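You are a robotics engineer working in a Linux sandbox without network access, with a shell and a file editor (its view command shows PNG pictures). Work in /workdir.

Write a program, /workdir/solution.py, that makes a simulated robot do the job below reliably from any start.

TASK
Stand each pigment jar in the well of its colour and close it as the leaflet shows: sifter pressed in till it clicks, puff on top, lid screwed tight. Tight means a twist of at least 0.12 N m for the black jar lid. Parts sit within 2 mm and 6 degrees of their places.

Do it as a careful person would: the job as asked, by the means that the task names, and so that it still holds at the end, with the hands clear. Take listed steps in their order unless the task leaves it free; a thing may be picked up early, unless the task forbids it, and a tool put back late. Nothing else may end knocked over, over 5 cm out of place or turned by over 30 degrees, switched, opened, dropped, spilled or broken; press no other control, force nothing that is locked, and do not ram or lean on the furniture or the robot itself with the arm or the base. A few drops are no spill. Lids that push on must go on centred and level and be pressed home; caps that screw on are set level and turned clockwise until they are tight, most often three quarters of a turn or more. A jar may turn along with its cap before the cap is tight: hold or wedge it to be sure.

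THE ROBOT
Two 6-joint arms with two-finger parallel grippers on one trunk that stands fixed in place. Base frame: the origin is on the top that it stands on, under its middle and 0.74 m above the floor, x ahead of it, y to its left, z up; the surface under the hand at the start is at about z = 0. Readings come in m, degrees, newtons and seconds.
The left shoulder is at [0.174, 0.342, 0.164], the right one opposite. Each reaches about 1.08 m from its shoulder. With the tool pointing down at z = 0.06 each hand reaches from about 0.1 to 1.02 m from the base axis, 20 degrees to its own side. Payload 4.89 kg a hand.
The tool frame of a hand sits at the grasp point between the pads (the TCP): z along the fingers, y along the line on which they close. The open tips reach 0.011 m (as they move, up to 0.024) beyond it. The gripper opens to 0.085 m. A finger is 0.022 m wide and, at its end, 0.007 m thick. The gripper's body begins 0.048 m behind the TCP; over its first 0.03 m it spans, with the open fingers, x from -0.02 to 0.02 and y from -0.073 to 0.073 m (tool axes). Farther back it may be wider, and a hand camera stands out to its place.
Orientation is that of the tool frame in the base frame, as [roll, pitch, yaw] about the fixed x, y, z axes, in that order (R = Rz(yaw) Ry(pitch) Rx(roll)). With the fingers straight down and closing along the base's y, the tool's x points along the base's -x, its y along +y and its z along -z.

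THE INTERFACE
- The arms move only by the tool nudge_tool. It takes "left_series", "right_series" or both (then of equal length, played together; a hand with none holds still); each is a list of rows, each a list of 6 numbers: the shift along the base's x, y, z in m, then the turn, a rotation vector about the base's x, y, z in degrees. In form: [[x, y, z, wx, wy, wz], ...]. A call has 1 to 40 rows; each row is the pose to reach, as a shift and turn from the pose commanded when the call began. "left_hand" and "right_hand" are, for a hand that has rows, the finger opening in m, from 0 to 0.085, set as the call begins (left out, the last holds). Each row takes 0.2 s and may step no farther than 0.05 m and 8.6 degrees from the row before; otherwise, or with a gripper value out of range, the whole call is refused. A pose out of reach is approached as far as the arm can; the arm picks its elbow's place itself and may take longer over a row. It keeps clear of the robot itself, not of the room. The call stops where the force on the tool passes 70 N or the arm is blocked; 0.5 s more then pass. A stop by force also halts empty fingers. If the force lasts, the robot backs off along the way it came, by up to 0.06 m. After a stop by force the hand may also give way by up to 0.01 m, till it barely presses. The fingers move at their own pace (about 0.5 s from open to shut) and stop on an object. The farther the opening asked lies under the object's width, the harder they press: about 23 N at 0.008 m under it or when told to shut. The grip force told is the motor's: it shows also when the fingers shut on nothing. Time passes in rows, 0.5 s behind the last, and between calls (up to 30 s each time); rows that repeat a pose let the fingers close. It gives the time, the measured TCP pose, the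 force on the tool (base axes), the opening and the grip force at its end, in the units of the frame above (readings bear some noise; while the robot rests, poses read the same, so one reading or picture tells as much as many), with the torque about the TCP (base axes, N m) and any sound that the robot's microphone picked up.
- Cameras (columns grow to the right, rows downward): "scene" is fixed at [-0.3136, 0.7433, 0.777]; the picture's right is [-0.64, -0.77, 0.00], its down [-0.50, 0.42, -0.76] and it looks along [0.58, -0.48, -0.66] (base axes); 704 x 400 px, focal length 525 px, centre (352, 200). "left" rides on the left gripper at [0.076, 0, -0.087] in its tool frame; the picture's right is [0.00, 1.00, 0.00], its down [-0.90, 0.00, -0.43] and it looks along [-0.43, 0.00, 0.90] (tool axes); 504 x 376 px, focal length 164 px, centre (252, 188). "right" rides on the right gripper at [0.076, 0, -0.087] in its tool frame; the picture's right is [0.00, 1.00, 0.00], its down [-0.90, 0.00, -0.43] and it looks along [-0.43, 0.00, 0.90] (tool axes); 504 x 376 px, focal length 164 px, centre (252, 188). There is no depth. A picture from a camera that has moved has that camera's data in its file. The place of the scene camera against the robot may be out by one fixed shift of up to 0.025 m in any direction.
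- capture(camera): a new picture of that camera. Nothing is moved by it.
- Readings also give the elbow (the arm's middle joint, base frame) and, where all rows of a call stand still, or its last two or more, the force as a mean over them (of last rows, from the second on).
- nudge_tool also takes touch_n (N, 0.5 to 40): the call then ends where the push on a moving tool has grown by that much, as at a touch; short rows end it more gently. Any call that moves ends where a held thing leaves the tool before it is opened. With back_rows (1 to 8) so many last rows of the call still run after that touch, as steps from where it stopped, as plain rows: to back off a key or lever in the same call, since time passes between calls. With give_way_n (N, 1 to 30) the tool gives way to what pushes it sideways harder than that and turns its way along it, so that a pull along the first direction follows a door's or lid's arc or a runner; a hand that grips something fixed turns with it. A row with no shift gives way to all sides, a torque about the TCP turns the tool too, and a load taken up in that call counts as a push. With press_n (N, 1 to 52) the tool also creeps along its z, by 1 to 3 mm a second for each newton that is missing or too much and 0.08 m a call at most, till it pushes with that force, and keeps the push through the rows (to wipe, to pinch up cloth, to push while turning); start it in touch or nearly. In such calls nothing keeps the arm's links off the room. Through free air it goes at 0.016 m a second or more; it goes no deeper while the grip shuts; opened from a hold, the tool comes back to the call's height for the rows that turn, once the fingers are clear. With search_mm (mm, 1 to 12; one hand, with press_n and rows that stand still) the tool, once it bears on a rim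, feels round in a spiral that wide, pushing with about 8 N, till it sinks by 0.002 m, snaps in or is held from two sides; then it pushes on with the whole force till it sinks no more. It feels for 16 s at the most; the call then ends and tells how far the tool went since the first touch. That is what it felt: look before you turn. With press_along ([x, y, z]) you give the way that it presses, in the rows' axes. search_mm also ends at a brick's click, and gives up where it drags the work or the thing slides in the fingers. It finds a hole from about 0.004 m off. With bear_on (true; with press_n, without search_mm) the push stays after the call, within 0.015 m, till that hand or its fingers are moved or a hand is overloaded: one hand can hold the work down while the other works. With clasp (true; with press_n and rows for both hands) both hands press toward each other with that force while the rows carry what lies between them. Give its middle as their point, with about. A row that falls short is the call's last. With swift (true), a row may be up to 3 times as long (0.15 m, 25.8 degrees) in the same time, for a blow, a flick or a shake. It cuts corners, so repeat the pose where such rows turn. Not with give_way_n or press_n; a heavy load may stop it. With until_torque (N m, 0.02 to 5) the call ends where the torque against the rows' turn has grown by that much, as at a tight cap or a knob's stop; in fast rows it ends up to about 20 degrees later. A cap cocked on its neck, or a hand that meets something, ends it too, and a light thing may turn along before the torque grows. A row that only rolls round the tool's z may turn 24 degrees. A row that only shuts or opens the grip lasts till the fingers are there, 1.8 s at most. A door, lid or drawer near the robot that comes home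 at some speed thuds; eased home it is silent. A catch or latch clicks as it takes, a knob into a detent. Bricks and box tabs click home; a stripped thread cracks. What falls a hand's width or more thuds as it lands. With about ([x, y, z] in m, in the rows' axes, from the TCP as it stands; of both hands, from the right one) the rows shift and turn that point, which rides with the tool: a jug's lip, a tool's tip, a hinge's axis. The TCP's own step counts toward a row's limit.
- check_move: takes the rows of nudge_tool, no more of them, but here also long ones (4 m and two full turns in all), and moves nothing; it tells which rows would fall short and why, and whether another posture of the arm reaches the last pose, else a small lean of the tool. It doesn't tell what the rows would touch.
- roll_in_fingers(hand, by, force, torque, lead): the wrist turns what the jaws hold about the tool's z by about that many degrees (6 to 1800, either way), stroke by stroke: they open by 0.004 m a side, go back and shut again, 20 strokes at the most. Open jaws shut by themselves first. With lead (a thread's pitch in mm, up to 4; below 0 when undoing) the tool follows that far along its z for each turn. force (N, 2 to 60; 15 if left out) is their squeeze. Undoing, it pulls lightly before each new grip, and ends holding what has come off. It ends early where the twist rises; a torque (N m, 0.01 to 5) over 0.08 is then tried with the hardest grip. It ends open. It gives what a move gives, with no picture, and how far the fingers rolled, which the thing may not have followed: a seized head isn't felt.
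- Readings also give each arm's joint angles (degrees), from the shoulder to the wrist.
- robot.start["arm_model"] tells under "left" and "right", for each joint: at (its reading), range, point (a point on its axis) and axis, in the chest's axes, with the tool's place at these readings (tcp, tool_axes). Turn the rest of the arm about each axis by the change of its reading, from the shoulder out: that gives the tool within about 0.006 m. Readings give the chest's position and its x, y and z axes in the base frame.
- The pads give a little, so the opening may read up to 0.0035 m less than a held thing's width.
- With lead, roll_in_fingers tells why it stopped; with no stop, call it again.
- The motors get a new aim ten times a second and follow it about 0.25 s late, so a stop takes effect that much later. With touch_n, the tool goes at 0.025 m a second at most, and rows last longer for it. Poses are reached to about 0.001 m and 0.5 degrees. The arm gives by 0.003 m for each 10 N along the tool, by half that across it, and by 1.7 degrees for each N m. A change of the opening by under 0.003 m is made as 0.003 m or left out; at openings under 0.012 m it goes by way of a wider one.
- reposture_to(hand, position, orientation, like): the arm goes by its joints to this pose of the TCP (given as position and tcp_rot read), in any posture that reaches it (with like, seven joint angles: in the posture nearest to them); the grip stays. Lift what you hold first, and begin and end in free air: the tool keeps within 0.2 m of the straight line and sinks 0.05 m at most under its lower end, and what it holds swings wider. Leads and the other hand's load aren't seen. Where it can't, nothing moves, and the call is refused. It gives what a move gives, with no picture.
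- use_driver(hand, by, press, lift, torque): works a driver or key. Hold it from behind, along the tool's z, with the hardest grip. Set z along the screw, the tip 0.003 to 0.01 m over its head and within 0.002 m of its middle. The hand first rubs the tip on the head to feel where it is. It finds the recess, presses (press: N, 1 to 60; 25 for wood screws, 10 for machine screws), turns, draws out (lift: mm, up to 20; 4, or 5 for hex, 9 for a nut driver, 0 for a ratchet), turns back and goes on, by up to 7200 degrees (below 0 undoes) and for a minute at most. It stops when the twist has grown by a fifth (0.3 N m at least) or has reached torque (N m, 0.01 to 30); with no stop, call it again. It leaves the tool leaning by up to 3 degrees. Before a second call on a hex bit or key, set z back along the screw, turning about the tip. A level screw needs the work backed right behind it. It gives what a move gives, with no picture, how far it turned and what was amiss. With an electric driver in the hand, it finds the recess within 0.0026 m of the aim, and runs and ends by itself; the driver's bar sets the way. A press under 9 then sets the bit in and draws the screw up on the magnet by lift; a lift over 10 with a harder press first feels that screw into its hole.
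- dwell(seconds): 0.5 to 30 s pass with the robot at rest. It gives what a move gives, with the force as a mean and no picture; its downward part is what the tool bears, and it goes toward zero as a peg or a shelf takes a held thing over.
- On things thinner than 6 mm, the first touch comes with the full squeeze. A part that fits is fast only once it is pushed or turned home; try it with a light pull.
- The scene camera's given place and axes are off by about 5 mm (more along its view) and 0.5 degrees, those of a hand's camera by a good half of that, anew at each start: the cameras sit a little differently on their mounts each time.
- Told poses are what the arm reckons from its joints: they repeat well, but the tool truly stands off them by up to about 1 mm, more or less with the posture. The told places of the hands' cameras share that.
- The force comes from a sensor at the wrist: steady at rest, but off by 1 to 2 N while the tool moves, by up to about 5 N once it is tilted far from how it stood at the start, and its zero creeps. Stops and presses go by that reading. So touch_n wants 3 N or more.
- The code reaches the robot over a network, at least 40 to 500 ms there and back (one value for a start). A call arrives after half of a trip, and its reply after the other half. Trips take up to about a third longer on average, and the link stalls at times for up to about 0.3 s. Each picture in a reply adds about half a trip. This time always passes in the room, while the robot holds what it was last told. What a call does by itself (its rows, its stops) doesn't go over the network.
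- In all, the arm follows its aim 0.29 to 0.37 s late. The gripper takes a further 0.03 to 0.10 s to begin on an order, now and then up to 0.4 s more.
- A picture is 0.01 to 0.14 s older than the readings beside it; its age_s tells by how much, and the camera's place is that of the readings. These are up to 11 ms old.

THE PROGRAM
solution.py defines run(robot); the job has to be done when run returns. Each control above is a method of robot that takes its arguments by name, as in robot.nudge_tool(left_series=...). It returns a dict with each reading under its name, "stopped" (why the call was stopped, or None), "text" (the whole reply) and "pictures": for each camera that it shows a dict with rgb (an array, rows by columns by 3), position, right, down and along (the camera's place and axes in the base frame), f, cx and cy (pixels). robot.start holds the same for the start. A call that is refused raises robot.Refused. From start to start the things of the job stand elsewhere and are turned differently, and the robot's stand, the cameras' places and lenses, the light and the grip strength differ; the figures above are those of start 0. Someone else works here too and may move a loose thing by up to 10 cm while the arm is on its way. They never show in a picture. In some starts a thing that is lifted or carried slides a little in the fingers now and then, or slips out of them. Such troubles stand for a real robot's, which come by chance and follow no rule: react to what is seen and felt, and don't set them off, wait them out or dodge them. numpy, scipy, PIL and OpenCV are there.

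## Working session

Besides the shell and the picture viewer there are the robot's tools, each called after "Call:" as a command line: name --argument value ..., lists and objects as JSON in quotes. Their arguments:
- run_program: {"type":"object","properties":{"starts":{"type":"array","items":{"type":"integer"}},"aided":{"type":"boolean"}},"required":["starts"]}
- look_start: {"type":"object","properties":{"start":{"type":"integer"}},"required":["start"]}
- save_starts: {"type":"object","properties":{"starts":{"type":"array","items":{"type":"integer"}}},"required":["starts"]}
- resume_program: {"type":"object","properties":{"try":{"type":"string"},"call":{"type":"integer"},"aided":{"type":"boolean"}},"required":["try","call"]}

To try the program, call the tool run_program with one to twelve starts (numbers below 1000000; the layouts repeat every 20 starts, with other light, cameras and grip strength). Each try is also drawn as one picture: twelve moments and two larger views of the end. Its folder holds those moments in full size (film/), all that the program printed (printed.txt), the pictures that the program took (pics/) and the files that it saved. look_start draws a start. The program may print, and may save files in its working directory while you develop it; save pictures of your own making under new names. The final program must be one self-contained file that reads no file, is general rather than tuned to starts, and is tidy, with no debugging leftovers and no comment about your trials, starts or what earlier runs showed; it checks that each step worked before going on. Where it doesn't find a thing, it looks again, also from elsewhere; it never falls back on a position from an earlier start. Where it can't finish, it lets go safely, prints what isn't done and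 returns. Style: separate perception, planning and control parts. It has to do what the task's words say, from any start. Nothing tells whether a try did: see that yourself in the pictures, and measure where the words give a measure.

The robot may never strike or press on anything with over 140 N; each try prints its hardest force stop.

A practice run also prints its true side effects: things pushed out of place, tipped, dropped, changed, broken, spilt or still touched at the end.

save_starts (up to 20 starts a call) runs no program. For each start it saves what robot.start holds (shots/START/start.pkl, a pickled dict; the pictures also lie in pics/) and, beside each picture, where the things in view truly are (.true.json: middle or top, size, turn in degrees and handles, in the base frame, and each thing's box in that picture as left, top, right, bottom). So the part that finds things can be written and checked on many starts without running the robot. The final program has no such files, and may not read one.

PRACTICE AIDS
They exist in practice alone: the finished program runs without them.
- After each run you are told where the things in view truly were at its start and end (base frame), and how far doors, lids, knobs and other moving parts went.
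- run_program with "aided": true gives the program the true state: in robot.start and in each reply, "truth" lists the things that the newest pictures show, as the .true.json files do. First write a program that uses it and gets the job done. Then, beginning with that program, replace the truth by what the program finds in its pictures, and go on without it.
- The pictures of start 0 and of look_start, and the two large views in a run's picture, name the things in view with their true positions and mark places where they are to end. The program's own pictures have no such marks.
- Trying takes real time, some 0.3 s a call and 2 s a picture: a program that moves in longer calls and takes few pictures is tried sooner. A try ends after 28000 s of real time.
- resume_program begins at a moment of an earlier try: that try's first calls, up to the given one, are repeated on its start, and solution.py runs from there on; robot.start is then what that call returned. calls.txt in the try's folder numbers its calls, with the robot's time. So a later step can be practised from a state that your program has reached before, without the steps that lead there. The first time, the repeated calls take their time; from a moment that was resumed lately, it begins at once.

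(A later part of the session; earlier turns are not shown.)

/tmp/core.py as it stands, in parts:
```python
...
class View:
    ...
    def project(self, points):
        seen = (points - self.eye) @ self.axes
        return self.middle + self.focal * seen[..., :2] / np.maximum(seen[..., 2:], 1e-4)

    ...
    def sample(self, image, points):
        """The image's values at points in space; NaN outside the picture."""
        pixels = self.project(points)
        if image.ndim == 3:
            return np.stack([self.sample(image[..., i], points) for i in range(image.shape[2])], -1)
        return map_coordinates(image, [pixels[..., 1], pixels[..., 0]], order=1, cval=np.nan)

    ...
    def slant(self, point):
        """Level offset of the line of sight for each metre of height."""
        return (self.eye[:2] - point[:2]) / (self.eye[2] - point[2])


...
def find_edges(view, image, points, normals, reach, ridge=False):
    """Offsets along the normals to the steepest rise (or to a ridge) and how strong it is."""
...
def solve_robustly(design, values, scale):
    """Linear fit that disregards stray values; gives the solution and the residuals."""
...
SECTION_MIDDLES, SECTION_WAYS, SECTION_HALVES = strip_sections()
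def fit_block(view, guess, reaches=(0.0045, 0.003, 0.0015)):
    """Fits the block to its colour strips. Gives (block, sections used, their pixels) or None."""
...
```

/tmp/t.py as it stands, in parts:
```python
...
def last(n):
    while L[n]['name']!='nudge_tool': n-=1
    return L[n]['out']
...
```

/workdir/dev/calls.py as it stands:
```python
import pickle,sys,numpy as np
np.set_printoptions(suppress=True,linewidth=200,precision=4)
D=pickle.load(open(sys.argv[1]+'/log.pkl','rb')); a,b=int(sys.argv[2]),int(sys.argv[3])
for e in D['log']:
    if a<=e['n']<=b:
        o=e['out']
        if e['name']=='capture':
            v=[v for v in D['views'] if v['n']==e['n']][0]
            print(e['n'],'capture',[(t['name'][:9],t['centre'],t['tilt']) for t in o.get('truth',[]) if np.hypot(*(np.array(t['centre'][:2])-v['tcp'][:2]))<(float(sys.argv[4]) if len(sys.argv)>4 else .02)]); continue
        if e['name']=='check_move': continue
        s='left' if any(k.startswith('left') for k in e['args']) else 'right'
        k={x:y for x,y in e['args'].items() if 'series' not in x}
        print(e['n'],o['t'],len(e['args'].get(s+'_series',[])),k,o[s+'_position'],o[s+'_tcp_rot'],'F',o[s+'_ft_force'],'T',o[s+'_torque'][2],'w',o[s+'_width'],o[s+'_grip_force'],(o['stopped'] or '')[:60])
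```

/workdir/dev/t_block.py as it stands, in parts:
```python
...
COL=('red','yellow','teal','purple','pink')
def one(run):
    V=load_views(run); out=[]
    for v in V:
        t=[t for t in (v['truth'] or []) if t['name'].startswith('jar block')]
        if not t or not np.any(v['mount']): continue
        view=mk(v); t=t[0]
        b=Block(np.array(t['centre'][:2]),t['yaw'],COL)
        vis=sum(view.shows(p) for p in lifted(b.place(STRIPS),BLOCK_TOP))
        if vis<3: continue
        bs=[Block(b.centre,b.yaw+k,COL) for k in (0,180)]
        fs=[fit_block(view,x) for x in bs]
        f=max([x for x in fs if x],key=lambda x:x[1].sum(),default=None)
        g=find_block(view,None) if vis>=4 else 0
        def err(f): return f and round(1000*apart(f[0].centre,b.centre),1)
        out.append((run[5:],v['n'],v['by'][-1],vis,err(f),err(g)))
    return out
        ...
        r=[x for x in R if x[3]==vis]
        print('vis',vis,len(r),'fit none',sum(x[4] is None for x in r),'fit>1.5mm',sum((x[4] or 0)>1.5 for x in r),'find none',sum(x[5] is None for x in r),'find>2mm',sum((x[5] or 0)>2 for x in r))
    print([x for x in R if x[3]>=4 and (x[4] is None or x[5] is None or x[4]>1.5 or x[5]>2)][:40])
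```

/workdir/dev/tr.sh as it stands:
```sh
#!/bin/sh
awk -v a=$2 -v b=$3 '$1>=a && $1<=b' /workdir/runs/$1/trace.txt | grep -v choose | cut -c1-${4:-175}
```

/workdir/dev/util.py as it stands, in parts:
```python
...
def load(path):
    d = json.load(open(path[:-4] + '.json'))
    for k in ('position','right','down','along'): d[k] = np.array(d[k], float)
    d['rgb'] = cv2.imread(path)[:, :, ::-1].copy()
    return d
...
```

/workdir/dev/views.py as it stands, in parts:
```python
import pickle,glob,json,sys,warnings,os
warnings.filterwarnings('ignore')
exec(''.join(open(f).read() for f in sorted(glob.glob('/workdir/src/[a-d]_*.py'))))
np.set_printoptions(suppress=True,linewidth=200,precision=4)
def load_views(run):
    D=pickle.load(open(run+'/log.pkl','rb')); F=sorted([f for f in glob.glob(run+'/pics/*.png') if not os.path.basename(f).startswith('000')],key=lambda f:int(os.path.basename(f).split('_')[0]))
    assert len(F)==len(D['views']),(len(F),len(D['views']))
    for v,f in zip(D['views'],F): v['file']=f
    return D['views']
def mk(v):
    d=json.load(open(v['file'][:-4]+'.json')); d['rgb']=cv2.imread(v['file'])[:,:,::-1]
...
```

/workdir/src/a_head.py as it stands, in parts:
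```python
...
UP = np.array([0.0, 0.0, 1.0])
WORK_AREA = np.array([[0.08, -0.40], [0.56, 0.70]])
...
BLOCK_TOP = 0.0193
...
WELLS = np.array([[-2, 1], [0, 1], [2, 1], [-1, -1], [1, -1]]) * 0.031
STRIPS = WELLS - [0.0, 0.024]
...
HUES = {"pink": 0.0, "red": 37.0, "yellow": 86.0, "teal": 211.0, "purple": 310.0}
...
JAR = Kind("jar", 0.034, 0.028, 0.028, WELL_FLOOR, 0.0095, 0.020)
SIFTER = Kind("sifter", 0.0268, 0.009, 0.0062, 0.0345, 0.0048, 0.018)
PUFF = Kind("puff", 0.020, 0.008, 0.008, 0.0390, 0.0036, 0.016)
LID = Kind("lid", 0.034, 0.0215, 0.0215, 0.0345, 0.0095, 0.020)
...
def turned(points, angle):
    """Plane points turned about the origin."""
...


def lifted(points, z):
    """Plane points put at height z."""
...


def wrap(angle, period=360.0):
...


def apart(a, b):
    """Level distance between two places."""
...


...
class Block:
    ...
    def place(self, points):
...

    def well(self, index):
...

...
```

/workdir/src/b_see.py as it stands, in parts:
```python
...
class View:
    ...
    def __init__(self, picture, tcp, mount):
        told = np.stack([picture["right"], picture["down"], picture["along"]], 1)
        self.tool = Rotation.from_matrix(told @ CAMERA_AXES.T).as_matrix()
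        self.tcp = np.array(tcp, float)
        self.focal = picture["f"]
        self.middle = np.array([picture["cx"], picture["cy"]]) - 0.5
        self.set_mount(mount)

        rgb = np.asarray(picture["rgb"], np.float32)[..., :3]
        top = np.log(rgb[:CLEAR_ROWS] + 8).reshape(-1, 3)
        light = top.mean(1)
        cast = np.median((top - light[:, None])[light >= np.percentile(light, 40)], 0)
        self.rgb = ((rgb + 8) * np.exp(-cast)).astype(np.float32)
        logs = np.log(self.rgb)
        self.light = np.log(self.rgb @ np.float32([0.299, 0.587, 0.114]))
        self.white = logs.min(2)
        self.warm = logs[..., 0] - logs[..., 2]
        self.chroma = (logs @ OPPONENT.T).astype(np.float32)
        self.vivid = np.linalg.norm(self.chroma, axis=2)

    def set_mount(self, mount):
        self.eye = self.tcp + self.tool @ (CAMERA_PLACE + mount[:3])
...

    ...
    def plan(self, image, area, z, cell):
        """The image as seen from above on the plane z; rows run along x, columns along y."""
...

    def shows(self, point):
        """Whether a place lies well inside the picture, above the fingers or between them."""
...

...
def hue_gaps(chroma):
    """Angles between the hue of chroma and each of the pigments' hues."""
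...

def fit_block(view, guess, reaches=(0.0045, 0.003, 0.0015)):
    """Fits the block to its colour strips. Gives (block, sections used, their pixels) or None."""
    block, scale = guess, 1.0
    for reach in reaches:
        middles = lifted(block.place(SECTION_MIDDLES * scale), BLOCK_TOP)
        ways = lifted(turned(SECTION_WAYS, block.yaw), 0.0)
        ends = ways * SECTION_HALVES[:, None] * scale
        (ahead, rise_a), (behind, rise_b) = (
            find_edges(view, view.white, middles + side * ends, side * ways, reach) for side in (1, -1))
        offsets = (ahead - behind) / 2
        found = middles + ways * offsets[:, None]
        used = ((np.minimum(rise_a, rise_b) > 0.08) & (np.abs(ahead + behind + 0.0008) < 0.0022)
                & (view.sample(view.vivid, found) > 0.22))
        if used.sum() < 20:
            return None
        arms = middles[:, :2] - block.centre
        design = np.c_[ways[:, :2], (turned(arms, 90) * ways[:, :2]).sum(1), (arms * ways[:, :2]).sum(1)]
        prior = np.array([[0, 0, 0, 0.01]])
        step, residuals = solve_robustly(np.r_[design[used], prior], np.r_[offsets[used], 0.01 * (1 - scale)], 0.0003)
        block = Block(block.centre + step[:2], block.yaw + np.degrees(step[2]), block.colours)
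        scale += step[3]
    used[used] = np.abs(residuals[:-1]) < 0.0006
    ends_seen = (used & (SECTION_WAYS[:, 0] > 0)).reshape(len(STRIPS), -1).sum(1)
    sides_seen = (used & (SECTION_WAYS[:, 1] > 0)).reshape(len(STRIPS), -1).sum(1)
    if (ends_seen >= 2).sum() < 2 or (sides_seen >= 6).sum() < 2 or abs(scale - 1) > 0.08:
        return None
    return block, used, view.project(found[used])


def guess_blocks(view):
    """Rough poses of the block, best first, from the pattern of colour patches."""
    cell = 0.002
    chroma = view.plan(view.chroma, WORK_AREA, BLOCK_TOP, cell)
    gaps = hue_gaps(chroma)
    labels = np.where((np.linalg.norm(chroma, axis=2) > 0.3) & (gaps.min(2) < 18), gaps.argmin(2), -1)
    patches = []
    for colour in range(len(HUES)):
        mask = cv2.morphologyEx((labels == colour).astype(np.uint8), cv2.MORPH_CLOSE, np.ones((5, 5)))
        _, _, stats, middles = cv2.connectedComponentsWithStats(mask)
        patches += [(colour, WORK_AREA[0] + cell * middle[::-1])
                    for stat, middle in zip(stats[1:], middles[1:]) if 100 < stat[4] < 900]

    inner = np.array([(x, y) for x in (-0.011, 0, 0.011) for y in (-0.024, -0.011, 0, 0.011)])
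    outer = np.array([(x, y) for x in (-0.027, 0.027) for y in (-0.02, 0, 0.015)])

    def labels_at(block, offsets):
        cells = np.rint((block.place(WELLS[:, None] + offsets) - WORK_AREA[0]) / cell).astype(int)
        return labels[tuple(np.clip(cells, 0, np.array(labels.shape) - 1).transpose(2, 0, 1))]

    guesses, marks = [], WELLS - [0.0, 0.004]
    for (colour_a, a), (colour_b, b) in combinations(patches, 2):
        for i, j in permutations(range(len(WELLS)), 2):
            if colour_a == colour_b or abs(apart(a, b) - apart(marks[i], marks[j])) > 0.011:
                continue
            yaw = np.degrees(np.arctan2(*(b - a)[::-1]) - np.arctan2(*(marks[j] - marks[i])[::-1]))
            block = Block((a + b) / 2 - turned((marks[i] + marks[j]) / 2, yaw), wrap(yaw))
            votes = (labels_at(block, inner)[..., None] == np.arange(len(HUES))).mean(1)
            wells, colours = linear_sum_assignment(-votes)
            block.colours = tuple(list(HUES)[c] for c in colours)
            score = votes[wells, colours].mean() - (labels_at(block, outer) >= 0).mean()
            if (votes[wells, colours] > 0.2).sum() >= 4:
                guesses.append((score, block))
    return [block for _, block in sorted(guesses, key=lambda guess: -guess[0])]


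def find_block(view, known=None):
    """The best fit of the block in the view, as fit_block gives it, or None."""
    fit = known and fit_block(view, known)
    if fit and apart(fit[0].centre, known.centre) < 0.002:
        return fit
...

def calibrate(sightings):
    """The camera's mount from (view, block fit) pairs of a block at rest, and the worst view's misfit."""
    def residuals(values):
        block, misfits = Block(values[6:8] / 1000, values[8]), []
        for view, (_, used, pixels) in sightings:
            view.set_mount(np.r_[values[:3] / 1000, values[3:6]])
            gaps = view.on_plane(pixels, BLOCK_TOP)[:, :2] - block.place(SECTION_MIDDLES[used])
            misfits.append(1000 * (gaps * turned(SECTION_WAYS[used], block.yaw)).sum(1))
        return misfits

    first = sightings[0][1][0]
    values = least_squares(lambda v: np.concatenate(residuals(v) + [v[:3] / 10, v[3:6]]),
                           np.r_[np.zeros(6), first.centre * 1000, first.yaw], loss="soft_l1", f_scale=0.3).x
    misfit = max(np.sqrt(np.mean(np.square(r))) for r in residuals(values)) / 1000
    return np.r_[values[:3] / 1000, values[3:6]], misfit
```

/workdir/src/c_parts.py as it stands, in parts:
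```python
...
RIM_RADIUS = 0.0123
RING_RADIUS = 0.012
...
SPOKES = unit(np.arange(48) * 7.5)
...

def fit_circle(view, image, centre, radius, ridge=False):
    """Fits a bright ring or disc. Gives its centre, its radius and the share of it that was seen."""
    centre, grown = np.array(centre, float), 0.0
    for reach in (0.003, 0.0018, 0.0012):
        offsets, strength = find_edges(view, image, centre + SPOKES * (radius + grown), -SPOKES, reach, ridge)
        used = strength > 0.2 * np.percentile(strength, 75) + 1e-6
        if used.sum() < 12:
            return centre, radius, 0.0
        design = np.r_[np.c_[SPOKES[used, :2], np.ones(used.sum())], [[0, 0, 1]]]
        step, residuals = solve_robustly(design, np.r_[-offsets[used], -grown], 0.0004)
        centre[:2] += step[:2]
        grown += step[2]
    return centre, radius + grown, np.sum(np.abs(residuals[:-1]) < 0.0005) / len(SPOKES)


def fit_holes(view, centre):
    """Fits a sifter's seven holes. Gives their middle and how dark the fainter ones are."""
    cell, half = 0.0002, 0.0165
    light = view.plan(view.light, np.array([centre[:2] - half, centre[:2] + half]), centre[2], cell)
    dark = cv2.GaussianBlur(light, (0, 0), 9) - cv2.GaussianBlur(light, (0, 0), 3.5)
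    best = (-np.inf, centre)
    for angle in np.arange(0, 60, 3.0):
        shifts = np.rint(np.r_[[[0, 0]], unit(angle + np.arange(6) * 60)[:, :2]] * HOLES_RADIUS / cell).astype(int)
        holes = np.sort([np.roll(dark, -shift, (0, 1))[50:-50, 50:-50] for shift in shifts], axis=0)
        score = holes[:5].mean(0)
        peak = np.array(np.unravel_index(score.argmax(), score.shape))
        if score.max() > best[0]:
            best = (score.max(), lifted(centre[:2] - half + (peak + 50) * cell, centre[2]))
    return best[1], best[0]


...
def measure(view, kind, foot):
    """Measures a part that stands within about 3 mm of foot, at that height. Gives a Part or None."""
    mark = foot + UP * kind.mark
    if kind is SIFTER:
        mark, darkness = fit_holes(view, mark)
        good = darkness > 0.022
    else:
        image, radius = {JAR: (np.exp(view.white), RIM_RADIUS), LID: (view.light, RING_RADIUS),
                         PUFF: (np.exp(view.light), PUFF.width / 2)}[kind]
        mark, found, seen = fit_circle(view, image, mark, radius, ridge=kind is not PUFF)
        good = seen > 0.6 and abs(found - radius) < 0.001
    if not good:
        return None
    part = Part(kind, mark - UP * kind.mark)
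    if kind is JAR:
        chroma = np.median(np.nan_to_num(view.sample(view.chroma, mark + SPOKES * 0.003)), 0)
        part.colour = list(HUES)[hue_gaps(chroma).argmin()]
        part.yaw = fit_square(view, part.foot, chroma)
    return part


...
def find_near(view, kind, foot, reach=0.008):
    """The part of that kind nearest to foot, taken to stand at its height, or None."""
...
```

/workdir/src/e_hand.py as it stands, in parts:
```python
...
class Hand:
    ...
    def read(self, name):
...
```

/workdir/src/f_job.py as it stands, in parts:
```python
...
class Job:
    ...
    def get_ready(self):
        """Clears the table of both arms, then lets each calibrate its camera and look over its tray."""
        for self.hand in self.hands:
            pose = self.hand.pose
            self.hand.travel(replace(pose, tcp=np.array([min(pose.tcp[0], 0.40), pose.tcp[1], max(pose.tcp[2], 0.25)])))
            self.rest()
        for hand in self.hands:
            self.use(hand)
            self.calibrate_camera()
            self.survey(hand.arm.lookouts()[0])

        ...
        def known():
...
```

```bash
cd /workdir && cat > /tmp/d.py <<'EOF'
exec(open('/workdir/dev/views.py').read().split("if __name__")[0])
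for run,n in (('014_start4',175),('014_start4',215),('014_start1',183),('014_start1',210),('014_start1',72),('014_start7',72),('014_start1',423),('014_start10',339)):
    V=load_views('runs/'+run); v=[v for v in V if v['n']==n][0]; view=mk(v)
    t=[t for t in v['truth'] if t['name'].startswith('jar block')][0]
    block=Block(np.array(t['centre'][:2]),t['yaw']); print(run,n,t['yaw'],'fit',bool(fit_block(view,block)))
    middles = lifted(block.place(SECTION_MIDDLES), BLOCK_TOP); ways = lifted(turned(SECTION_WAYS, block.yaw), 0.0); ends = ways * SECTION_HALVES[:, None]
    (a, ra), (b, rb) = (find_edges(view, view.white, middles + side * ends, side * ways, .003) for side in (1, -1))
    viv=view.sample(view.vivid,middles)
    for i in range(5):
        for nm,s in (('side',slice(20*i,20*i+15)),('end',slice(20*i+15,20*i+20))):
            print('   ',i,nm,'off %.1f %.1f rise %.2f %.2f viv %.2f'%(1000*np.median(a[s]),1000*np.median(b[s]),np.median(ra[s]),np.median(rb[s]),np.median(viv[s])),end='')
        print()
EOF
python /tmp/d.py
```

```text
014_start4 175 147.0 fit False
    0 side off -3.0 0.0 rise 0.00 0.26 viv 0.02    0 end off -1.3 -1.8 rise 0.00 0.05 viv 0.03
    1 side off -1.2 -1.4 rise 0.43 0.47 viv 1.35    1 end off -2.6 -1.1 rise 0.32 0.28 viv 1.28
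    2 side off -0.5 -1.6 rise 0.48 0.48 viv 1.08    2 end off -2.2 -0.8 rise 0.47 0.39 viv 1.04
    3 side off -0.8 -0.4 rise 0.37 0.37 viv 0.35    3 end off -0.9 -1.6 rise 0.19 0.00 viv 0.49
    4 side off 0.3 -0.2 rise 0.09 0.10 viv 0.37    4 end off -0.6 -0.5 rise 0.10 0.09 viv 0.36
014_start4 215 147.0 fit False
    0 side off -3.0 0.8 rise 0.00 0.24 viv 0.02    0 end off -1.1 -2.2 rise 0.00 0.03 viv 0.02
    1 side off -1.1 -1.4 rise 0.42 0.46 viv 1.32    1 end off -2.2 -1.5 rise 0.31 0.31 viv 1.24
    2 side off -0.5 -1.7 rise 0.48 0.49 viv 1.09    2 end off -1.9 -1.1 rise 0.48 0.40 viv 1.01
    3 side off -1.6 0.1 rise 0.38 0.37 viv 0.37    3 end off -0.6 -3.0 rise 0.10 0.00 viv 0.52
    4 side off 0.2 -0.2 rise 0.10 0.10 viv 0.36    4 end off -0.8 -0.6 rise 0.10 0.09 viv 0.35
014_start1 183 -176.0 fit False
    0 side off -1.0 0.4 rise 0.03 0.47 viv 0.10    0 end off -3.0 -3.0 rise 0.00 0.00 viv 0.05
    1 side off -0.8 -1.6 rise 0.45 0.47 viv 1.35    1 end off -2.2 -1.4 rise 0.35 0.31 viv 1.36
    2 side off -1.0 -1.2 rise 0.52 0.53 viv 1.26    2 end off -1.4 -1.6 rise 0.47 0.45 viv 1.11
    3 side off 1.3 -0.7 rise 0.60 0.40 viv 0.46    3 end off -1.0 3.0 rise 0.21 0.00 viv 0.44
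    4 side off 0.0 0.1 rise 0.10 0.10 viv 0.35    4 end off -0.5 -0.8 rise 0.10 0.10 viv 0.34
014_start1 210 -176.0 fit False
    0 side off -0.3 0.3 rise 0.10 0.50 viv 0.13    0 end off -0.6 -3.0 rise 0.05 0.00 viv 0.15
    1 side off -0.8 -1.7 rise 0.47 0.48 viv 1.37    1 end off -2.1 -2.0 rise 0.36 0.19 viv 1.37
    2 side off -1.0 -1.3 rise 0.51 0.53 viv 1.23    2 end off -1.5 -1.7 rise 0.52 0.43 viv 1.04
    3 side off 0.1 -0.5 rise 0.68 0.30 viv 0.44    3 end off -0.8 0.0 rise 0.17 0.04 viv 0.48
    4 side off 0.1 -0.1 rise 0.10 0.10 viv 0.35    4 end off -0.6 -0.7 rise 0.09 0.08 viv 0.34
014_start1 72 -176.0 fit True
    0 side off -0.2 -0.9 rise 0.58 0.55 viv 1.16    0 end off -0.8 -1.5 rise 0.68 0.56 viv 1.16
    1 side off -3.0 -3.0 rise 0.00 0.00 viv nan    1 end off -3.0 -1.3 rise 0.00 0.77 viv nan
    2 side off -3.0 -3.0 rise 0.00 0.00 viv nan    2 end off -3.0 -3.0 rise 0.00 0.00 viv nan
    3 side off 0.1 -0.3 rise 0.37 0.38 viv 0.61    3 end off -0.6 -0.6 rise 0.44 0.38 viv 0.60
    4 side off -3.0 -3.0 rise 0.00 0.00 viv nan    4 end off -3.0 -3.0 rise 0.00 0.00 viv nan
014_start7 72 106.0 fit True
    0 side off 0.8 -0.8 rise 0.75 0.75 viv 1.16    0 end off -0.5 -0.6 rise 0.91 0.73 viv 1.17
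    1 side off 0.3 -1.1 rise 0.73 0.70 viv nan    1 end off -3.0 -0.6 rise 0.00 0.91 viv 1.46
    2 side off -3.0 -3.0 rise 0.00 0.00 viv nan    2 end off -3.0 -3.0 rise 0.00 0.00 viv nan
    3 side off 1.0 -0.4 rise 0.50 0.50 viv 0.59    3 end off -0.6 -0.1 rise 0.57 0.48 viv 0.59
    4 side off -3.0 -3.0 rise 0.00 0.00 viv nan    4 end off -3.0 -3.0 rise 0.00 0.00 viv nan
014_start1 423 -176.0 fit False
    0 side off -0.4 -1.2 rise 0.51 0.55 viv 1.25    0 end off -1.2 -2.7 rise 0.44 0.36 viv 1.15
    1 side off -1.1 -1.4 rise 0.60 0.60 viv 1.65    1 end off -1.8 -2.8 rise 0.51 0.37 viv 1.55
    2 side off -0.9 -0.6 rise 0.65 0.66 viv 1.40    2 end off -1.0 -2.1 rise 0.64 0.53 viv 1.33
    3 side off 0.2 -0.4 rise 0.21 0.39 viv 0.61    3 end off -0.6 -0.9 rise 0.32 0.02 viv 0.61
    4 side off 0.8 0.3 rise 0.29 0.15 viv 0.19    4 end off -0.1 -0.8 rise 0.13 0.11 viv 0.03
014_start10 339 7.0 fit False
    0 side off 0.9 -1.0 rise 0.52 1.07 viv 1.58    0 end off -0.4 -1.5 rise 0.85 0.96 viv 1.68
    1 side off 0.5 -1.6 rise 0.39 0.66 viv 1.51    1 end off -1.5 -2.3 rise 0.62 0.57 viv 1.60
    2 side off 0.4 -1.5 rise 0.58 0.68 viv 1.15    2 end off -1.2 -2.2 rise 0.63 0.45 viv 1.27
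    3 side off -0.9 -0.8 rise 0.33 0.65 viv 0.31    3 end off 0.1 -1.4 rise 0.51 0.68 viv 0.22
    4 side off 0.2 -0.9 rise 0.25 0.26 viv 0.66    4 end off -1.0 3.0 rise 0.04 0.00 viv 0.68
```

```bash
cd /workdir && cp -r src /tmp/src_014 && cat > /tmp/d.py <<'EOF'
exec(open('/workdir/dev/views.py').read().split("if __name__")[0])
import inspect
SRC=open('/workdir/src/b_see.py').read()
fb=SRC[SRC.index('def fit_block'):SRC.index('def guess_blocks')]
variants={
 'log':fb,
 'logwide':fb.replace("np.abs(ahead + behind + 0.0008) < 0.0022","np.abs(ahead + behind + 0.0015) < 0.003").replace("> 0.08)","> 0.06)"),
 'lin':fb.replace("find_edges(view, view.white,","find_edges(view, np.exp(view.white),").replace("(np.minimum(rise_a, rise_b) > 0.08)","(np.minimum(rise_a, rise_b) > 0.05*view.sample(np.exp(view.light),middles))"),
 'plain':fb.replace("find_edges(view, view.white,","find_edges(view, np.exp(view.white-0.5*view.vivid),").replace("(np.minimum(rise_a, rise_b) > 0.08)","(np.minimum(rise_a, rise_b) > 0.06*view.sample(np.exp(view.light),middles))"),
}
data={}
for run in sorted(glob.glob('runs/014_start*')):
    V=load_views(run); data[run]=[(v,mk(v)) for v in V if v['n']<230 and any(t['name'].startswith('jar block') for t in v['truth'] or [])]
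for name,code in variants.items():
    exec(code); mis=[]; ok=tot=0; errs=[]; used=[]
    for run,items in data.items():
        S={'left':[],'right':[]}
        for v,view in items:
            view.set_mount(v['mount'])
            t=[t for t in v['truth'] if t['name'].startswith('jar block')][0]; b=Block(np.array(t['centre'][:2]),t['yaw'])
            f=fit_block(view,b)
            if v['by'][-1]=='calibrate_camera':
                if f: S[v['side']].append((view,f))
            elif np.any(v['mount']) and sum(view.shows(p) for p in lifted(b.place(STRIPS),BLOCK_TOP))>=3 and v['by'][-1]=='inspect':
                tot+=1; ok+=bool(f)
                if f: errs.append((run,f[0].centre)); used.append(f[1].sum())
        for s in S.values():
            if len(s)>=5: mis.append(calibrate(s)[1]*1000)
    sd=[]
    for run in data:
        c=np.array([e for r,e in errs if r==run]); sd.append(np.sqrt(np.mean(np.sum((c-np.median(c,0))**2,1)))*1000)
    print(name,'ok',ok,'/',tot,'used',np.mean(used).round(1),'misfit',np.round(np.mean(mis),3),np.round(np.max(mis),2),len(mis),'scatter',np.round(sd,2))
EOF
time python /tmp/d.py
```

```text
log ok 97 / 101 used 76.5 misfit 0.161 0.22 15 scatter [0.16 0.24 0.33 0.17 0.3  0.19 0.16 0.23]
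logwide ok 98 / 101 used 76.8 misfit 0.171 0.22 15 scatter [0.18 0.24 0.32 0.17 0.31 0.2  0.16 0.23]
lin ok 101 / 101 used 81.0 misfit 0.168 0.23 16 scatter [0.15 0.21 0.33 0.18 0.23 0.18 0.13 0.22]
plain ok 101 / 101 used 80.9 misfit 0.167 0.23 16 scatter [0.15 0.21 0.33 0.17 0.21 0.19 0.13 0.21]
real	0m59.796s
user	0m42.584s
sys	0m17.331s
```

```bash
cd /workdir && python - <<'EOF'
import re
s=open('src/b_see.py').read()
s=s.replace("""        self.vivid = np.linalg.norm(self.chroma, axis=2)
""","""        self.vivid = np.linalg.norm(self.chroma, axis=2)
        self.plain = np.exp(self.white - 0.5 * self.vivid)
""")
s=s.replace("find_edges(view, view.white, middles","find_edges(view, view.plain, middles")
s=s.replace("""        used = ((np.minimum(rise_a, rise_b) > 0.08) & (np.abs(ahead + behind + 0.0008) < 0.0022)
                & (view.sample(view.vivid, found) > 0.22))""","""        used = ((np.minimum(rise_a, rise_b) > 0.06 * np.exp(view.sample(view.light, found)))
                & (np.abs(ahead + behind + 0.0008) < 0.0022) & (view.sample(view.vivid, found) > 0.22))""")
a=s.index('def guess_blocks'); b=s.index('def calibrate')
s=s[:a]+'''def guess_blocks(view):
    """Rough poses of the block, best first: where bars of colour lie in the pattern of its strips."""
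    cell = 0.002
    vivid = np.minimum(view.plan(view.vivid, WORK_AREA, BLOCK_TOP, cell), 0.45)

    def at(image, offsets, yaw):
        return np.stack([np.roll(image, -shift, (0, 1)) for shift in np.rint(turned(offsets, yaw) / cell).astype(int)])

    guesses = []
    for yaw in range(-180, 180, 2):
        line = at(vivid, [(x, 0) for x in (-0.013, -0.004, 0.004, 0.013)], yaw).mean(0)
        beside = np.maximum(at(line, [(0, -0.007)], yaw)[0], at(vivid, [(-0.023, 0), (0.023, 0)], yaw).mean(0))
        score = at(line - beside, STRIPS, yaw).clip(-0.05).sum(0) + 0.3 * at(vivid, WELLS, yaw).sum(0)
        peak = np.unravel_index(score.argmax(), score.shape)
        guesses.append((score[peak], Block(WORK_AREA[0] + cell * np.array(peak), float(yaw))))
    return [block for _, block in sorted(guesses, key=lambda guess: -guess[0])]


def read_colours(view, block, used):
    """The colour of each well, and for how many wells the view bears it out."""
    chroma = np.nan_to_num(view.sample(view.chroma, lifted(block.place(SECTION_MIDDLES), BLOCK_TOP)))
    votes = ((hue_gaps(chroma) < 18) & used[:, None]).reshape(len(STRIPS), -1, len(HUES)).sum(1)
    colours = block.colours or tuple(list(HUES)[i] for i in linear_sum_assignment(-votes)[1])
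    return colours, sum(votes[well, list(HUES).index(colour)] >= 5 for well, colour in enumerate(colours))


def find_block(view, known=None):
    """The best fit of the block in the view, as fit_block gives it, or None."""
    fit = known and fit_block(view, known)
    if fit and apart(fit[0].centre, known.centre) < 0.002:
        return fit
    fits = []
    for guess in guess_blocks(view)[:6]:
        fit = fit_block(view, replace(guess, colours=known.colours if known else ()))
        if fit:
            fit[0].colours, borne_out = read_colours(view, *fit[:2])
            fits += [fit] if borne_out >= (3 if known else 4) else []
    return max(fits, key=lambda fit: fit[1].sum(), default=None)


'''+s[b:]
s=s.replace('''    """The camera's mount from (view, block fit) pairs of a block at rest, and the worst view's misfit."""''','''    """From (view, block fit) pairs of a block at rest: the camera's mount, the block, and the worst misfit."""''')
s=s.replace("    return np.r_[values[:3] / 1000, values[3:6]], misfit\n","    return np.r_[values[:3] / 1000, values[3:6]], replace(first, centre=values[6:8] / 1000, yaw=values[8]), misfit\n")
open('src/b_see.py','w').write(s)
t=open('dev/t_block.py').read()
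t=t.replace("g=find_block(view,None) if vis>=4 else 0","g=find_block(view,Block(np.array([0.0,0.0]),0,COL)) if v['n']%3==0 or v['by'][-1]=='survey' else 0").replace("Pool(8)","Pool(2)").replace("[:40]","[:14]").replace("'find none',","'tried',sum(x[5]!=0 for x in r),'find none',")
open('dev/t_block.py','w').write(t)
EOF
time python dev/t_block.py 'runs/014_start*'
```

```text
vis 3 132 fit none 12 fit>1.5mm 4 tried 55 find none 5 find>2mm 0
vis 4 168 fit none 4 fit>1.5mm 0 tried 78 find none 4 find>2mm 0
vis 5 293 fit none 0 fit>1.5mm 6 tried 137 find none 0 find>2mm 0
[('014_start14', 618, 'set_down', np.int64(4), None, None), ('014_start3', 210, 'set_down', np.int64(4), 0.5, None), ('014_start3', 348, 'set_down', np.int64(4), 0.2, None), ('014_start3', 513, 'set_down', np.int64(4), None, None), ('014_start4', 562, 'set_down', np.int64(4), None, 0), ('014_start7', 340, 'survey', np.int64(5), 1.7, 1.7), ('014_start7', 388, 'survey', np.int64(5), 1.7, 1.7), ('014_start7', 436, 'survey', np.int64(5), 1.7, 1.7), ('014_start7', 484, 'survey', np.int64(5), 1.6, 1.6), ('014_start7', 532, 'survey', np.int64(5), 1.8, 1.8), ('014_start7', 580, 'survey', np.int64(5), 1.7, 1.7), ('014_start7', 805, 'set_down', np.int64(4), None, 0)]
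real	3m5.209s
user	4m40.352s
sys	0m1.394s
```

```bash
cd /workdir && cat > dev/t_puff.py <<'EOF'
exec(open('/workdir/dev/views.py').read().split("if __name__")[0])
R=[]
for run in sorted(glob.glob(sys.argv[1])):
    for v in load_views(run):
        ps=[t for t in v['truth'] or [] if t['name'].startswith('sponge') and t['centre'][2]<0.02 and t['tilt']<3]
        if not ps or not np.any(v['mount']) or v['by'][-1] not in ('approach','survey'): continue
        view=mk(v)
        for t in ps:
            foot=np.array([*t['centre'][:2],t['foot_top_z'][0]])
            if not view.shows(foot+UP*.008): continue
            s=view.slant(foot); n=np.hypot(*s)
            if n>1.1: continue
            p=find_near(view,PUFF,foot)
            e=(p.foot-foot)[:2]*1000 if p else np.array([np.nan]*2)
            R.append((n,e@s/n,np.cross(s/n,e),v['by'][-1]=='survey'))
R=np.array(R)
for sv in (0,1):
  for a,b in ((0,.15),(.15,.3),(.3,.45),(.45,.6),(.6,1.1)):
    r=R[(R[:,0]>=a)&(R[:,0]<b)&(R[:,3]==sv)]
    if len(r): print(sv,a,b,len(r),'none',np.isnan(r[:,1]).sum(),'along %.2f sd %.2f max %.2f  across %.2f sd %.2f'%(np.nanmean(r[:,1]),np.nanstd(r[:,1]),np.nanmax(abs(r[:,1])),np.nanmean(r[:,2]),np.nanstd(r[:,2])))
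EOF
python dev/t_puff.py 'runs/014_start*'
python - <<'EOF'
s=open('/workdir/src/c_parts.py').read()
a=s.index('def fit_circle'); b=s.index('def fit_holes')
s=s[:a]+'''def fit_circle(view, image, centre, radius, ridge=False, wall=0.0):
    """Fits a bright ring or disc. Gives its centre, its radius and the share of it that was seen.

    A disc that tops a wall of the same colour is fitted only where the camera cannot see that wall.
    """
    centre, grown = np.array(centre, float), 0.0
    spokes = SPOKES[SPOKES[:, :2] @ view.slant(centre) * wall < 0.0008]
    for reach in (0.003, 0.0018, 0.0012):
        offsets, strength = find_edges(view, image, centre + spokes * (radius + grown), -spokes, reach, ridge)
        used = strength > 0.2 * np.percentile(strength, 75) + 1e-6
        if used.sum() < 12:
            return centre, radius, 0.0
        design = np.r_[np.c_[spokes[used, :2], np.ones(used.sum())], [[0, 0, 2]]]
        step, residuals = solve_robustly(design, np.r_[-offsets[used], -2 * grown], 0.0004)
        centre[:2] += step[:2]
        grown += step[2]
    return centre, radius + grown, np.sum(np.abs(residuals[:-1]) < 0.0005) / len(spokes)


'''+s[b:]
s=s.replace('''        image, radius = {JAR: (np.exp(view.white), RIM_RADIUS), LID: (view.light, RING_RADIUS),
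                         PUFF: (np.exp(view.light), PUFF.width / 2)}[kind]
        mark, found, seen = fit_circle(view, image, mark, radius, ridge=kind is not PUFF)
''','''        image, radius, wall = {JAR: (np.exp(view.white), RIM_RADIUS, 0.0), LID: (view.light, RING_RADIUS, 0.0),
                               PUFF: (np.exp(view.light), PUFF.width / 2, PUFF.height)}[kind]
        mark, found, seen = fit_circle(view, image, mark, radius, kind is not PUFF, wall)
''')
open('/workdir/src/c_parts.py','w').write(s)
EOF
echo; python dev/t_puff.py 'runs/014_start*'
```

```text
0 0 0.15 27 none 0 along 0.10 sd 0.35 max 1.01  across -0.14 sd 0.48
0 0.15 0.3 18 none 0 along 0.61 sd 0.58 max 1.69  across -0.01 sd 0.56
0 0.3 0.45 61 none 0 along 0.71 sd 0.55 max 2.11  across 0.07 sd 0.55
0 0.45 0.6 56 none 1 along 0.85 sd 0.50 max 2.50  across 0.04 sd 0.49
0 0.6 1.1 35 none 1 along 0.86 sd 0.57 max 2.29  across 0.13 sd 0.53
1 0 0.15 7 none 0 along 0.42 sd 0.28 max 1.06  across -0.44 sd 0.08
1 0.15 0.3 23 none 0 along 0.55 sd 0.21 max 1.00  across -0.48 sd 0.28
1 0.3 0.45 55 none 0 along 0.92 sd 0.48 max 1.76  across -0.14 sd 0.50
1 0.45 0.6 26 none 0 along 1.09 sd 0.32 max 1.86  across -0.20 sd 0.48
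1 0.6 1.1 32 none 0 along 0.88 sd 0.50 max 1.98  across -0.08 sd 0.69

0 0 0.15 27 none 0 along 0.10 sd 0.35 max 1.01  across -0.14 sd 0.48
0 0.15 0.3 18 none 0 along 0.51 sd 0.54 max 1.56  across 0.01 sd 0.56
0 0.3 0.45 61 none 0 along 0.53 sd 0.52 max 1.52  across 0.08 sd 0.55
0 0.45 0.6 56 none 0 along 0.73 sd 0.58 max 1.99  across 0.04 sd 0.48
0 0.6 1.1 35 none 0 along 0.73 sd 0.56 max 2.18  across 0.10 sd 0.54
1 0 0.15 7 none 0 along 0.43 sd 0.30 max 1.12  across -0.44 sd 0.08
1 0.15 0.3 23 none 0 along 0.59 sd 0.25 max 1.23  across -0.44 sd 0.26
1 0.3 0.45 55 none 0 along 0.86 sd 0.41 max 1.80  across -0.16 sd 0.54
1 0.45 0.6 26 none 1 along 1.01 sd 0.40 max 1.62  across -0.18 sd 0.48
1 0.6 1.1 32 none 1 along 0.72 sd 0.53 max 1.90  across -0.18 sd 0.65
```

```bash
cd /workdir && cat > /tmp/d.py <<'EOF'
exec(open('/workdir/dev/views.py').read().split("if __name__")[0])
data=[]
for run in sorted(glob.glob('runs/014_start*')):
    for v in load_views(run):
        ps=[t for t in v['truth'] or [] if t['name'].startswith('sponge') and t['centre'][2]<0.02 and t['tilt']<3]
        if not ps or not np.any(v['mount']) or v['by'][-1] not in ('approach',): continue
        view=mk(v)
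        for t in ps:
            foot=np.array([*t['centre'][:2],t['foot_top_z'][0]])
            if view.shows(foot+UP*.008) and np.hypot(*view.slant(foot))<0.9: data.append((run,view,foot,np.exp(view.light)))
for rad,mark in ((.01,.008),(.0096,.008),(.0096,.0072),(.0098,.007),(.0098,.0065)):
    R=[]
    for run,view,foot,im in data:
        c,r,seen=fit_circle(view,im,foot+UP*mark,rad,False,.008); s=view.slant(foot); n=np.hypot(*s); e=(c-foot)[:2]*1000
        R.append((n,e@s/n,r*1000,seen))
    R=np.array(R); print(rad,mark,end=' ')
    for a,b in ((0,.15),(.15,.3),(.3,.45),(.45,.6),(.6,1.1)):
        r=R[(R[:,0]>=a)&(R[:,0]<b)]; print('| %.2f %.2f r%.2f s%.2f'%(r[:,1].mean(),r[:,1].std(),r[:,2].mean(),r[:,3].min()),end='')
    print()
EOF
python /tmp/d.py
```

```text
0.01 0.008 | 0.10 0.34 r9.90 s0.81| 0.51 0.54 r9.91 s0.77| 0.53 0.51 r9.86 s0.89| 0.73 0.58 r9.92 s0.70| 0.75 0.50 r9.86 s0.96
0.0096 0.008 | 0.11 0.35 r9.88 s0.83| 0.47 0.53 r9.87 s0.83| 0.44 0.52 r9.78 s0.86| 0.67 0.59 r9.88 s0.70| 0.66 0.49 r9.78 s0.92
0.0096 0.0072 | 0.09 0.35 r9.93 s0.83| 0.28 0.52 r9.92 s0.80| 0.09 0.52 r9.82 s0.89| 0.22 0.59 r9.94 s0.70| 0.04 0.49 r9.83 s0.92
0.0098 0.007 | 0.09 0.35 r9.95 s0.83| 0.24 0.52 r9.94 s0.77| 0.04 0.52 r9.87 s0.89| 0.11 0.58 r9.95 s0.70| -0.07 0.49 r9.87 s0.92
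0.0098 0.0065 | 0.08 0.35 r9.97 s0.83| 0.12 0.51 r9.97 s0.80| -0.18 0.53 r9.89 s0.86| -0.17 0.58 r9.99 s0.70| -0.46 0.49 r9.90 s0.96
```

```bash
cd /workdir && sed -i 's/PUFF = Kind("puff", 0.020, 0.008, 0.008,/PUFF = Kind("puff", 0.020, 0.008, 0.007,/' src/a_head.py && grep -h "  press " runs/014*/trace.txt | awk '{print $4,$6}' | sort | uniq -c | tr '\n' ' '; echo; cat > /tmp/d.py <<'EOF'
exec(open('/workdir/dev/views.py').read().split("if __name__")[0])
A=[];B=[]
for run in sorted(glob.glob('runs/014_start*')):
    V=load_views(run); k=0
    for i,v in enumerate(V):
        if v['by'][-1]=='set_down' and v['width']<0.021:
            k+=1
            if k in (1,4):
                im=cv2.imread(v['file'])[185:245,222:282]; A.append(cv2.resize(im,None,fx=3.2,fy=3.2,interpolation=cv2.INTER_CUBIC))
                w=V[i+1]; view=mk(w); t=min([t for t in w['truth'] if t['name'].startswith('sponge')],key=lambda t:apart(t['centre'],v['tcp']))
                c,r=view.project(np.array(t['centre'])).astype(int); im=cv2.imread(w['file'])[r-30:r+30,c-30:c+30]; B.append(cv2.resize(im,None,fx=3.2,fy=3.2,interpolation=cv2.INTER_CUBIC))
A+=B
cv2.imwrite('/tmp/m.png',np.vstack([np.hstack(A[i:i+8]) for i in range(0,32,8)]))
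EOF
python /tmp/d.py
```

```text
      1 -0.0008 snap       1 -0.0009 snap       2 -0.0010 snap       1 -0.0011 snap       2 -0.0012 snap       3 -0.0013 snap       8 -0.0014 snap       6 -0.0015 snap       4 -0.0016 snap       1 -0.0017 snap       2 -0.0018 snap       2 -0.0019 snap       3 -0.0020 snap       3 -0.0021 snap 
```

View /tmp/m.png

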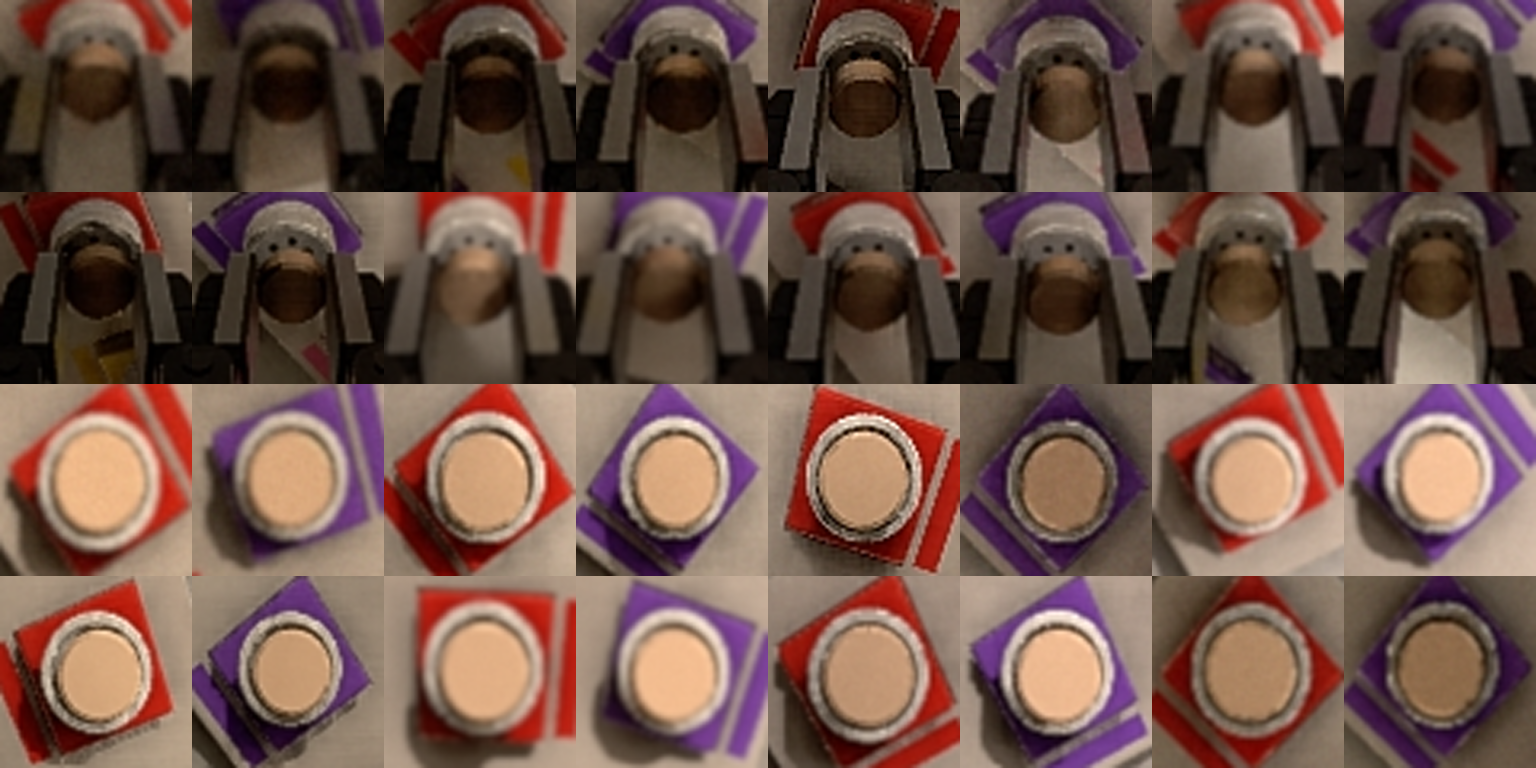

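```bash
cd /workdir && cat > dev/ends.py <<'EOF'
exec(open('/workdir/dev/views.py').read().split("if __name__")[0])
for run in sorted(glob.glob(sys.argv[1])):
    D=pickle.load(open(run+'/log.pkl','rb')); last={}
    for l in D['log']:
        for t in l['out'].get('truth') or []:
            if 'pigment' in t['name'] or 'block' in t['name']: last[t['name']]=t
    b=last.pop('jar block'); B=Block(np.array(b['centre'][:2]),b['yaw'])
    print(run[5:],'block',b['centre'][:2],b['yaw'],[(k[:3],float(wrap(t['yaw']-b['yaw'],90)),round(1000*min(apart(t['centre'],B.well(i)) for i in range(5)),1),t['tilt']) for k,t in last.items()])
EOF
python dev/ends.py 'runs/014_start*'; dev/tr.sh 014_start10 455 505; dev/tr.sh 014_start1 176 196;  python dev/calls.py runs/014_start1 179 196 0.04 | cut -c1-220
```

```text
014_start1 block [0.243, 0.192] -177.0 [('red', -1.0, 0.8, 0), ('yel', -1.0, 0.4, 0), ('tea', -1.0, 0.8, 0), ('pur', -1.0, 0.5, 0), ('pin', -1.0, 0.5, 0)]
014_start10 block [0.222, 0.162] 7.0 [('red', -2.0, 0.4, 0), ('yel', -2.0, 0.8, 0), ('tea', -2.0, 0.4, 0), ('pur', -2.0, 0.5, 0), ('pin', -2.0, 0.5, 0)]
014_start14 block [0.208, 0.072] 104.0 [('red', -2.0, 0.7, 0), ('yel', -2.0, 0.5, 0), ('tea', -2.0, 0.4, 0), ('pur', -2.0, 0.6, 0), ('pin', -2.0, 0.6, 0)]
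014_start2 block [0.334, 0.134] -153.0 [('red', -2.0, 0.6, 0), ('yel', -2.0, 0.6, 0), ('tea', -2.0, 0.3, 0), ('pur', -2.0, 0.6, 0), ('pin', -2.0, 0.5, 0)]
014_start3 block [0.262, 0.148] -9.0 [('red', -2.0, 0.7, 0), ('yel', -2.0, 0.6, 0), ('tea', -2.0, 0.9, 0), ('pur', -2.0, 0.6, 0), ('pin', -2.0, 0.9, 0)]
014_start4 block [0.395, 0.172] 147.0 [('red', -2.0, 0.9, 0), ('yel', -2.0, 0.1, 0), ('tea', -2.0, 0.8, 0), ('pur', -2.0, 0.2, 0), ('pin', -1.0, 0.2, 0)]
014_start6 block [0.316, 0.152] 89.0 [('red', -2.0, 0.6, 0), ('yel', -2.0, 0.5, 0), ('tea', -2.0, 0.5, 0), ('pur', -2.0, 0.7, 0), ('pin', -2.0, 0.6, 0)]
014_start7 block [0.265, 0.177] 106.0 [('red', -2.0, 0.3, 0), ('yel', -2.0, 0.5, 0), ('tea', -2.0, 0.1, 0), ('pur', -2.0, 0.8, 0), ('pin', 0.0, 0.4, 0)]
 457  698.6    stroke 280.2002 560.5012 0.0400 -0.0028
 462  714.2    stroke 280.0000 840.5012 0.0100 -0.0038
 468  731.6       tighten 227.0000 0.0300
 469  733.0       tighten 231.9000 0.1200
 470  734.3       tighten 237.0000 0.1900
 471  735.4       tighten 238.7000 0.2000
 472  736.6       tighten 239.9000 0.2200
 473  737.8       tighten 241.0000 0.2000
 474  738.9       tighten 242.2000 0.2100
 475  740.1       tighten 243.3000 0.2000
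 476  741.2       tighten 244.5000 0.2000
 477  742.4       tighten 245.5000 0.2800
 477  742.4    stroke 245.5000 1086.0012 0.2800 -0.0058
 482  747.5    recognise view482 0 6 -> [0.1564 0.1844]
 482  747.5 bring lid 1
 488  756.0    approach lid(0.3117 -0.0686 0.0040 y0) Pose(0.3117 -0.0686 0.0364 y315 l0) -> [lid(0.3116 -0.0685 0.0040 y0), Pose(0.3116 -0.0685 0.0364 y315 l0)]
 488  756.0 take lid(0.3116 -0.0685 0.0040 y0) Pose(0.3116 -0.0685 0.0364 y315 l0)
 495  767.9    recognise view495 1 4 -> [0.2181 0.1924]
 495  767.9 set_down [0.2181 0.1924 0.0345] Pose(0.2179 0.1927 0.0669 y330 l0) 0.0470
 498  774.9    set [-0.0004  0.      0.    ] True -0.0003
 503  780.3    recognise view503 1 5 -> [0.2184 0.1924]
 503  780.3 screw 1
 176  313.1    approach pinkjar(0.2479 0.4696 0.0040 y4) Pose(0.2510 0.4698 0.0364 y4 l15) -> [pinkjar(0.2480 0.4697 0.0040 y4), Pose(0.2510 0.4700 0.0364 y4 l15)]
 176  313.1 take pinkjar(0.2480 0.4697 0.0040 y4) Pose(0.2510 0.4700 0.0364 y4 l15)
 183  326.4    recognise view183 4 0 -> None
 183  326.4 seek_block
 187  332.1 set_down [0.2098 0.2215 0.0102] Pose(0.2129 0.2218 0.0426 y4 l15) 0.0193
 191  340.6    set None True 0.0064
 191  340.6 !! SETBACK in set_down the jar did not go into its place
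 191  340.6 let_go
 191  340.6 put_back
179 320.5 4 {'left_hand': 0.02} [0.2509, 0.4705, 0.0367] [180.0, -15.0, -176.0] F [0.0, 1.1, 0.6] T 0.04 w 0.0341 36.6 
180 322.6 6 {} [0.2504, 0.4699, 0.0919] [-179.9, -15.0, -176.0] F [0.2, 0.7, -1.4] T 0.02 w 0.0341 36.9 
182 326.4 12 {} [0.2605, 0.225, 0.0918] [-179.9, -15.0, -176.0] F [0.3, 1.0, -0.7] T 0.03 w 0.0341 37.3 
183 capture [('jar block', [0.243, 0.193, 0.01], 0), ('purple pi', [0.272, 0.225, 0.024], 0), ('pink pigm', [0.257, 0.225, 0.069], 4)]
184 328.9 4 {} [0.2606, 0.2248, 0.1101] [-179.9, -14.9, -176.0] F [-0.1, 0.7, -1.4] T 0.01 w 0.0341 37.5 
186 332.1 9 {} [0.3704, 0.16, 0.1697] [-179.9, -12.2, 179.9] F [0.0, 0.9, -0.6] T 0.04 w 0.0341 36.9 
187 capture [('pink pigm', [0.368, 0.16, 0.147], 1)]
188 336.1 13 {} [0.2125, 0.2217, 0.0571] [179.9, -15.0, -176.6] F [0.2, 0.5, -0.3] T 0.04 w 0.0341 36.5 
189 capture [('pink pigm', [0.209, 0.221, 0.032], 1)]
190 339.2 17 {'touch_n': 3.5} [0.2132, 0.2218, 0.0493] [179.9, -15.0, -176.6] F [0.0, 0.0, 0.3] T 0.03 w 0.0341 36.6 stopped in row 9 (left hand): the force on the tool changed 
191 340.6 10 {'touch_n': 3.5} [0.2132, 0.2218, 0.0493] [-180.0, -14.9, -176.6] F [-0.1, 0.4, 0.2] T 0.05 w 0.0341 36.6 stopped in row 3 (left hand): the force on the tool changed 
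192 342.5 5 {} [0.2123, 0.222, 0.0921] [179.9, -15.0, -176.6] F [0.5, 0.6, -1.1] T 0.01 w 0.0341 36.9 
193 346.4 15 {} [0.2507, 0.4696, 0.0566] [179.7, -14.9, -175.9] F [0.1, 0.7, 0.0] T 0.05 w 0.0341 36.7 
194 349.5 16 {'touch_n': 3.5} [0.2511, 0.47, 0.0435] [179.7, -14.9, -175.9] F [0.2, 0.6, 0.6] T 0.03 w 0.0341 36.8 stopped in row 11 (left hand): the force on the tool changed
195 350.8 7 {'touch_n': 3.5} [0.2512, 0.4701, 0.0434] [179.8, -14.9, -175.9] F [0.0, 0.8, 1.0] T 0.02 w 0.0341 36.5 stopped in row 3 (left hand): the force on the tool changed 
196 352.6 3 {'left_hand': 0.0461} [0.2512, 0.4701, 0.0434] [179.8, -14.9, -175.9] F [0.1, 0.5, 0.0] T 0.01 w 0.0456 0.0 
```

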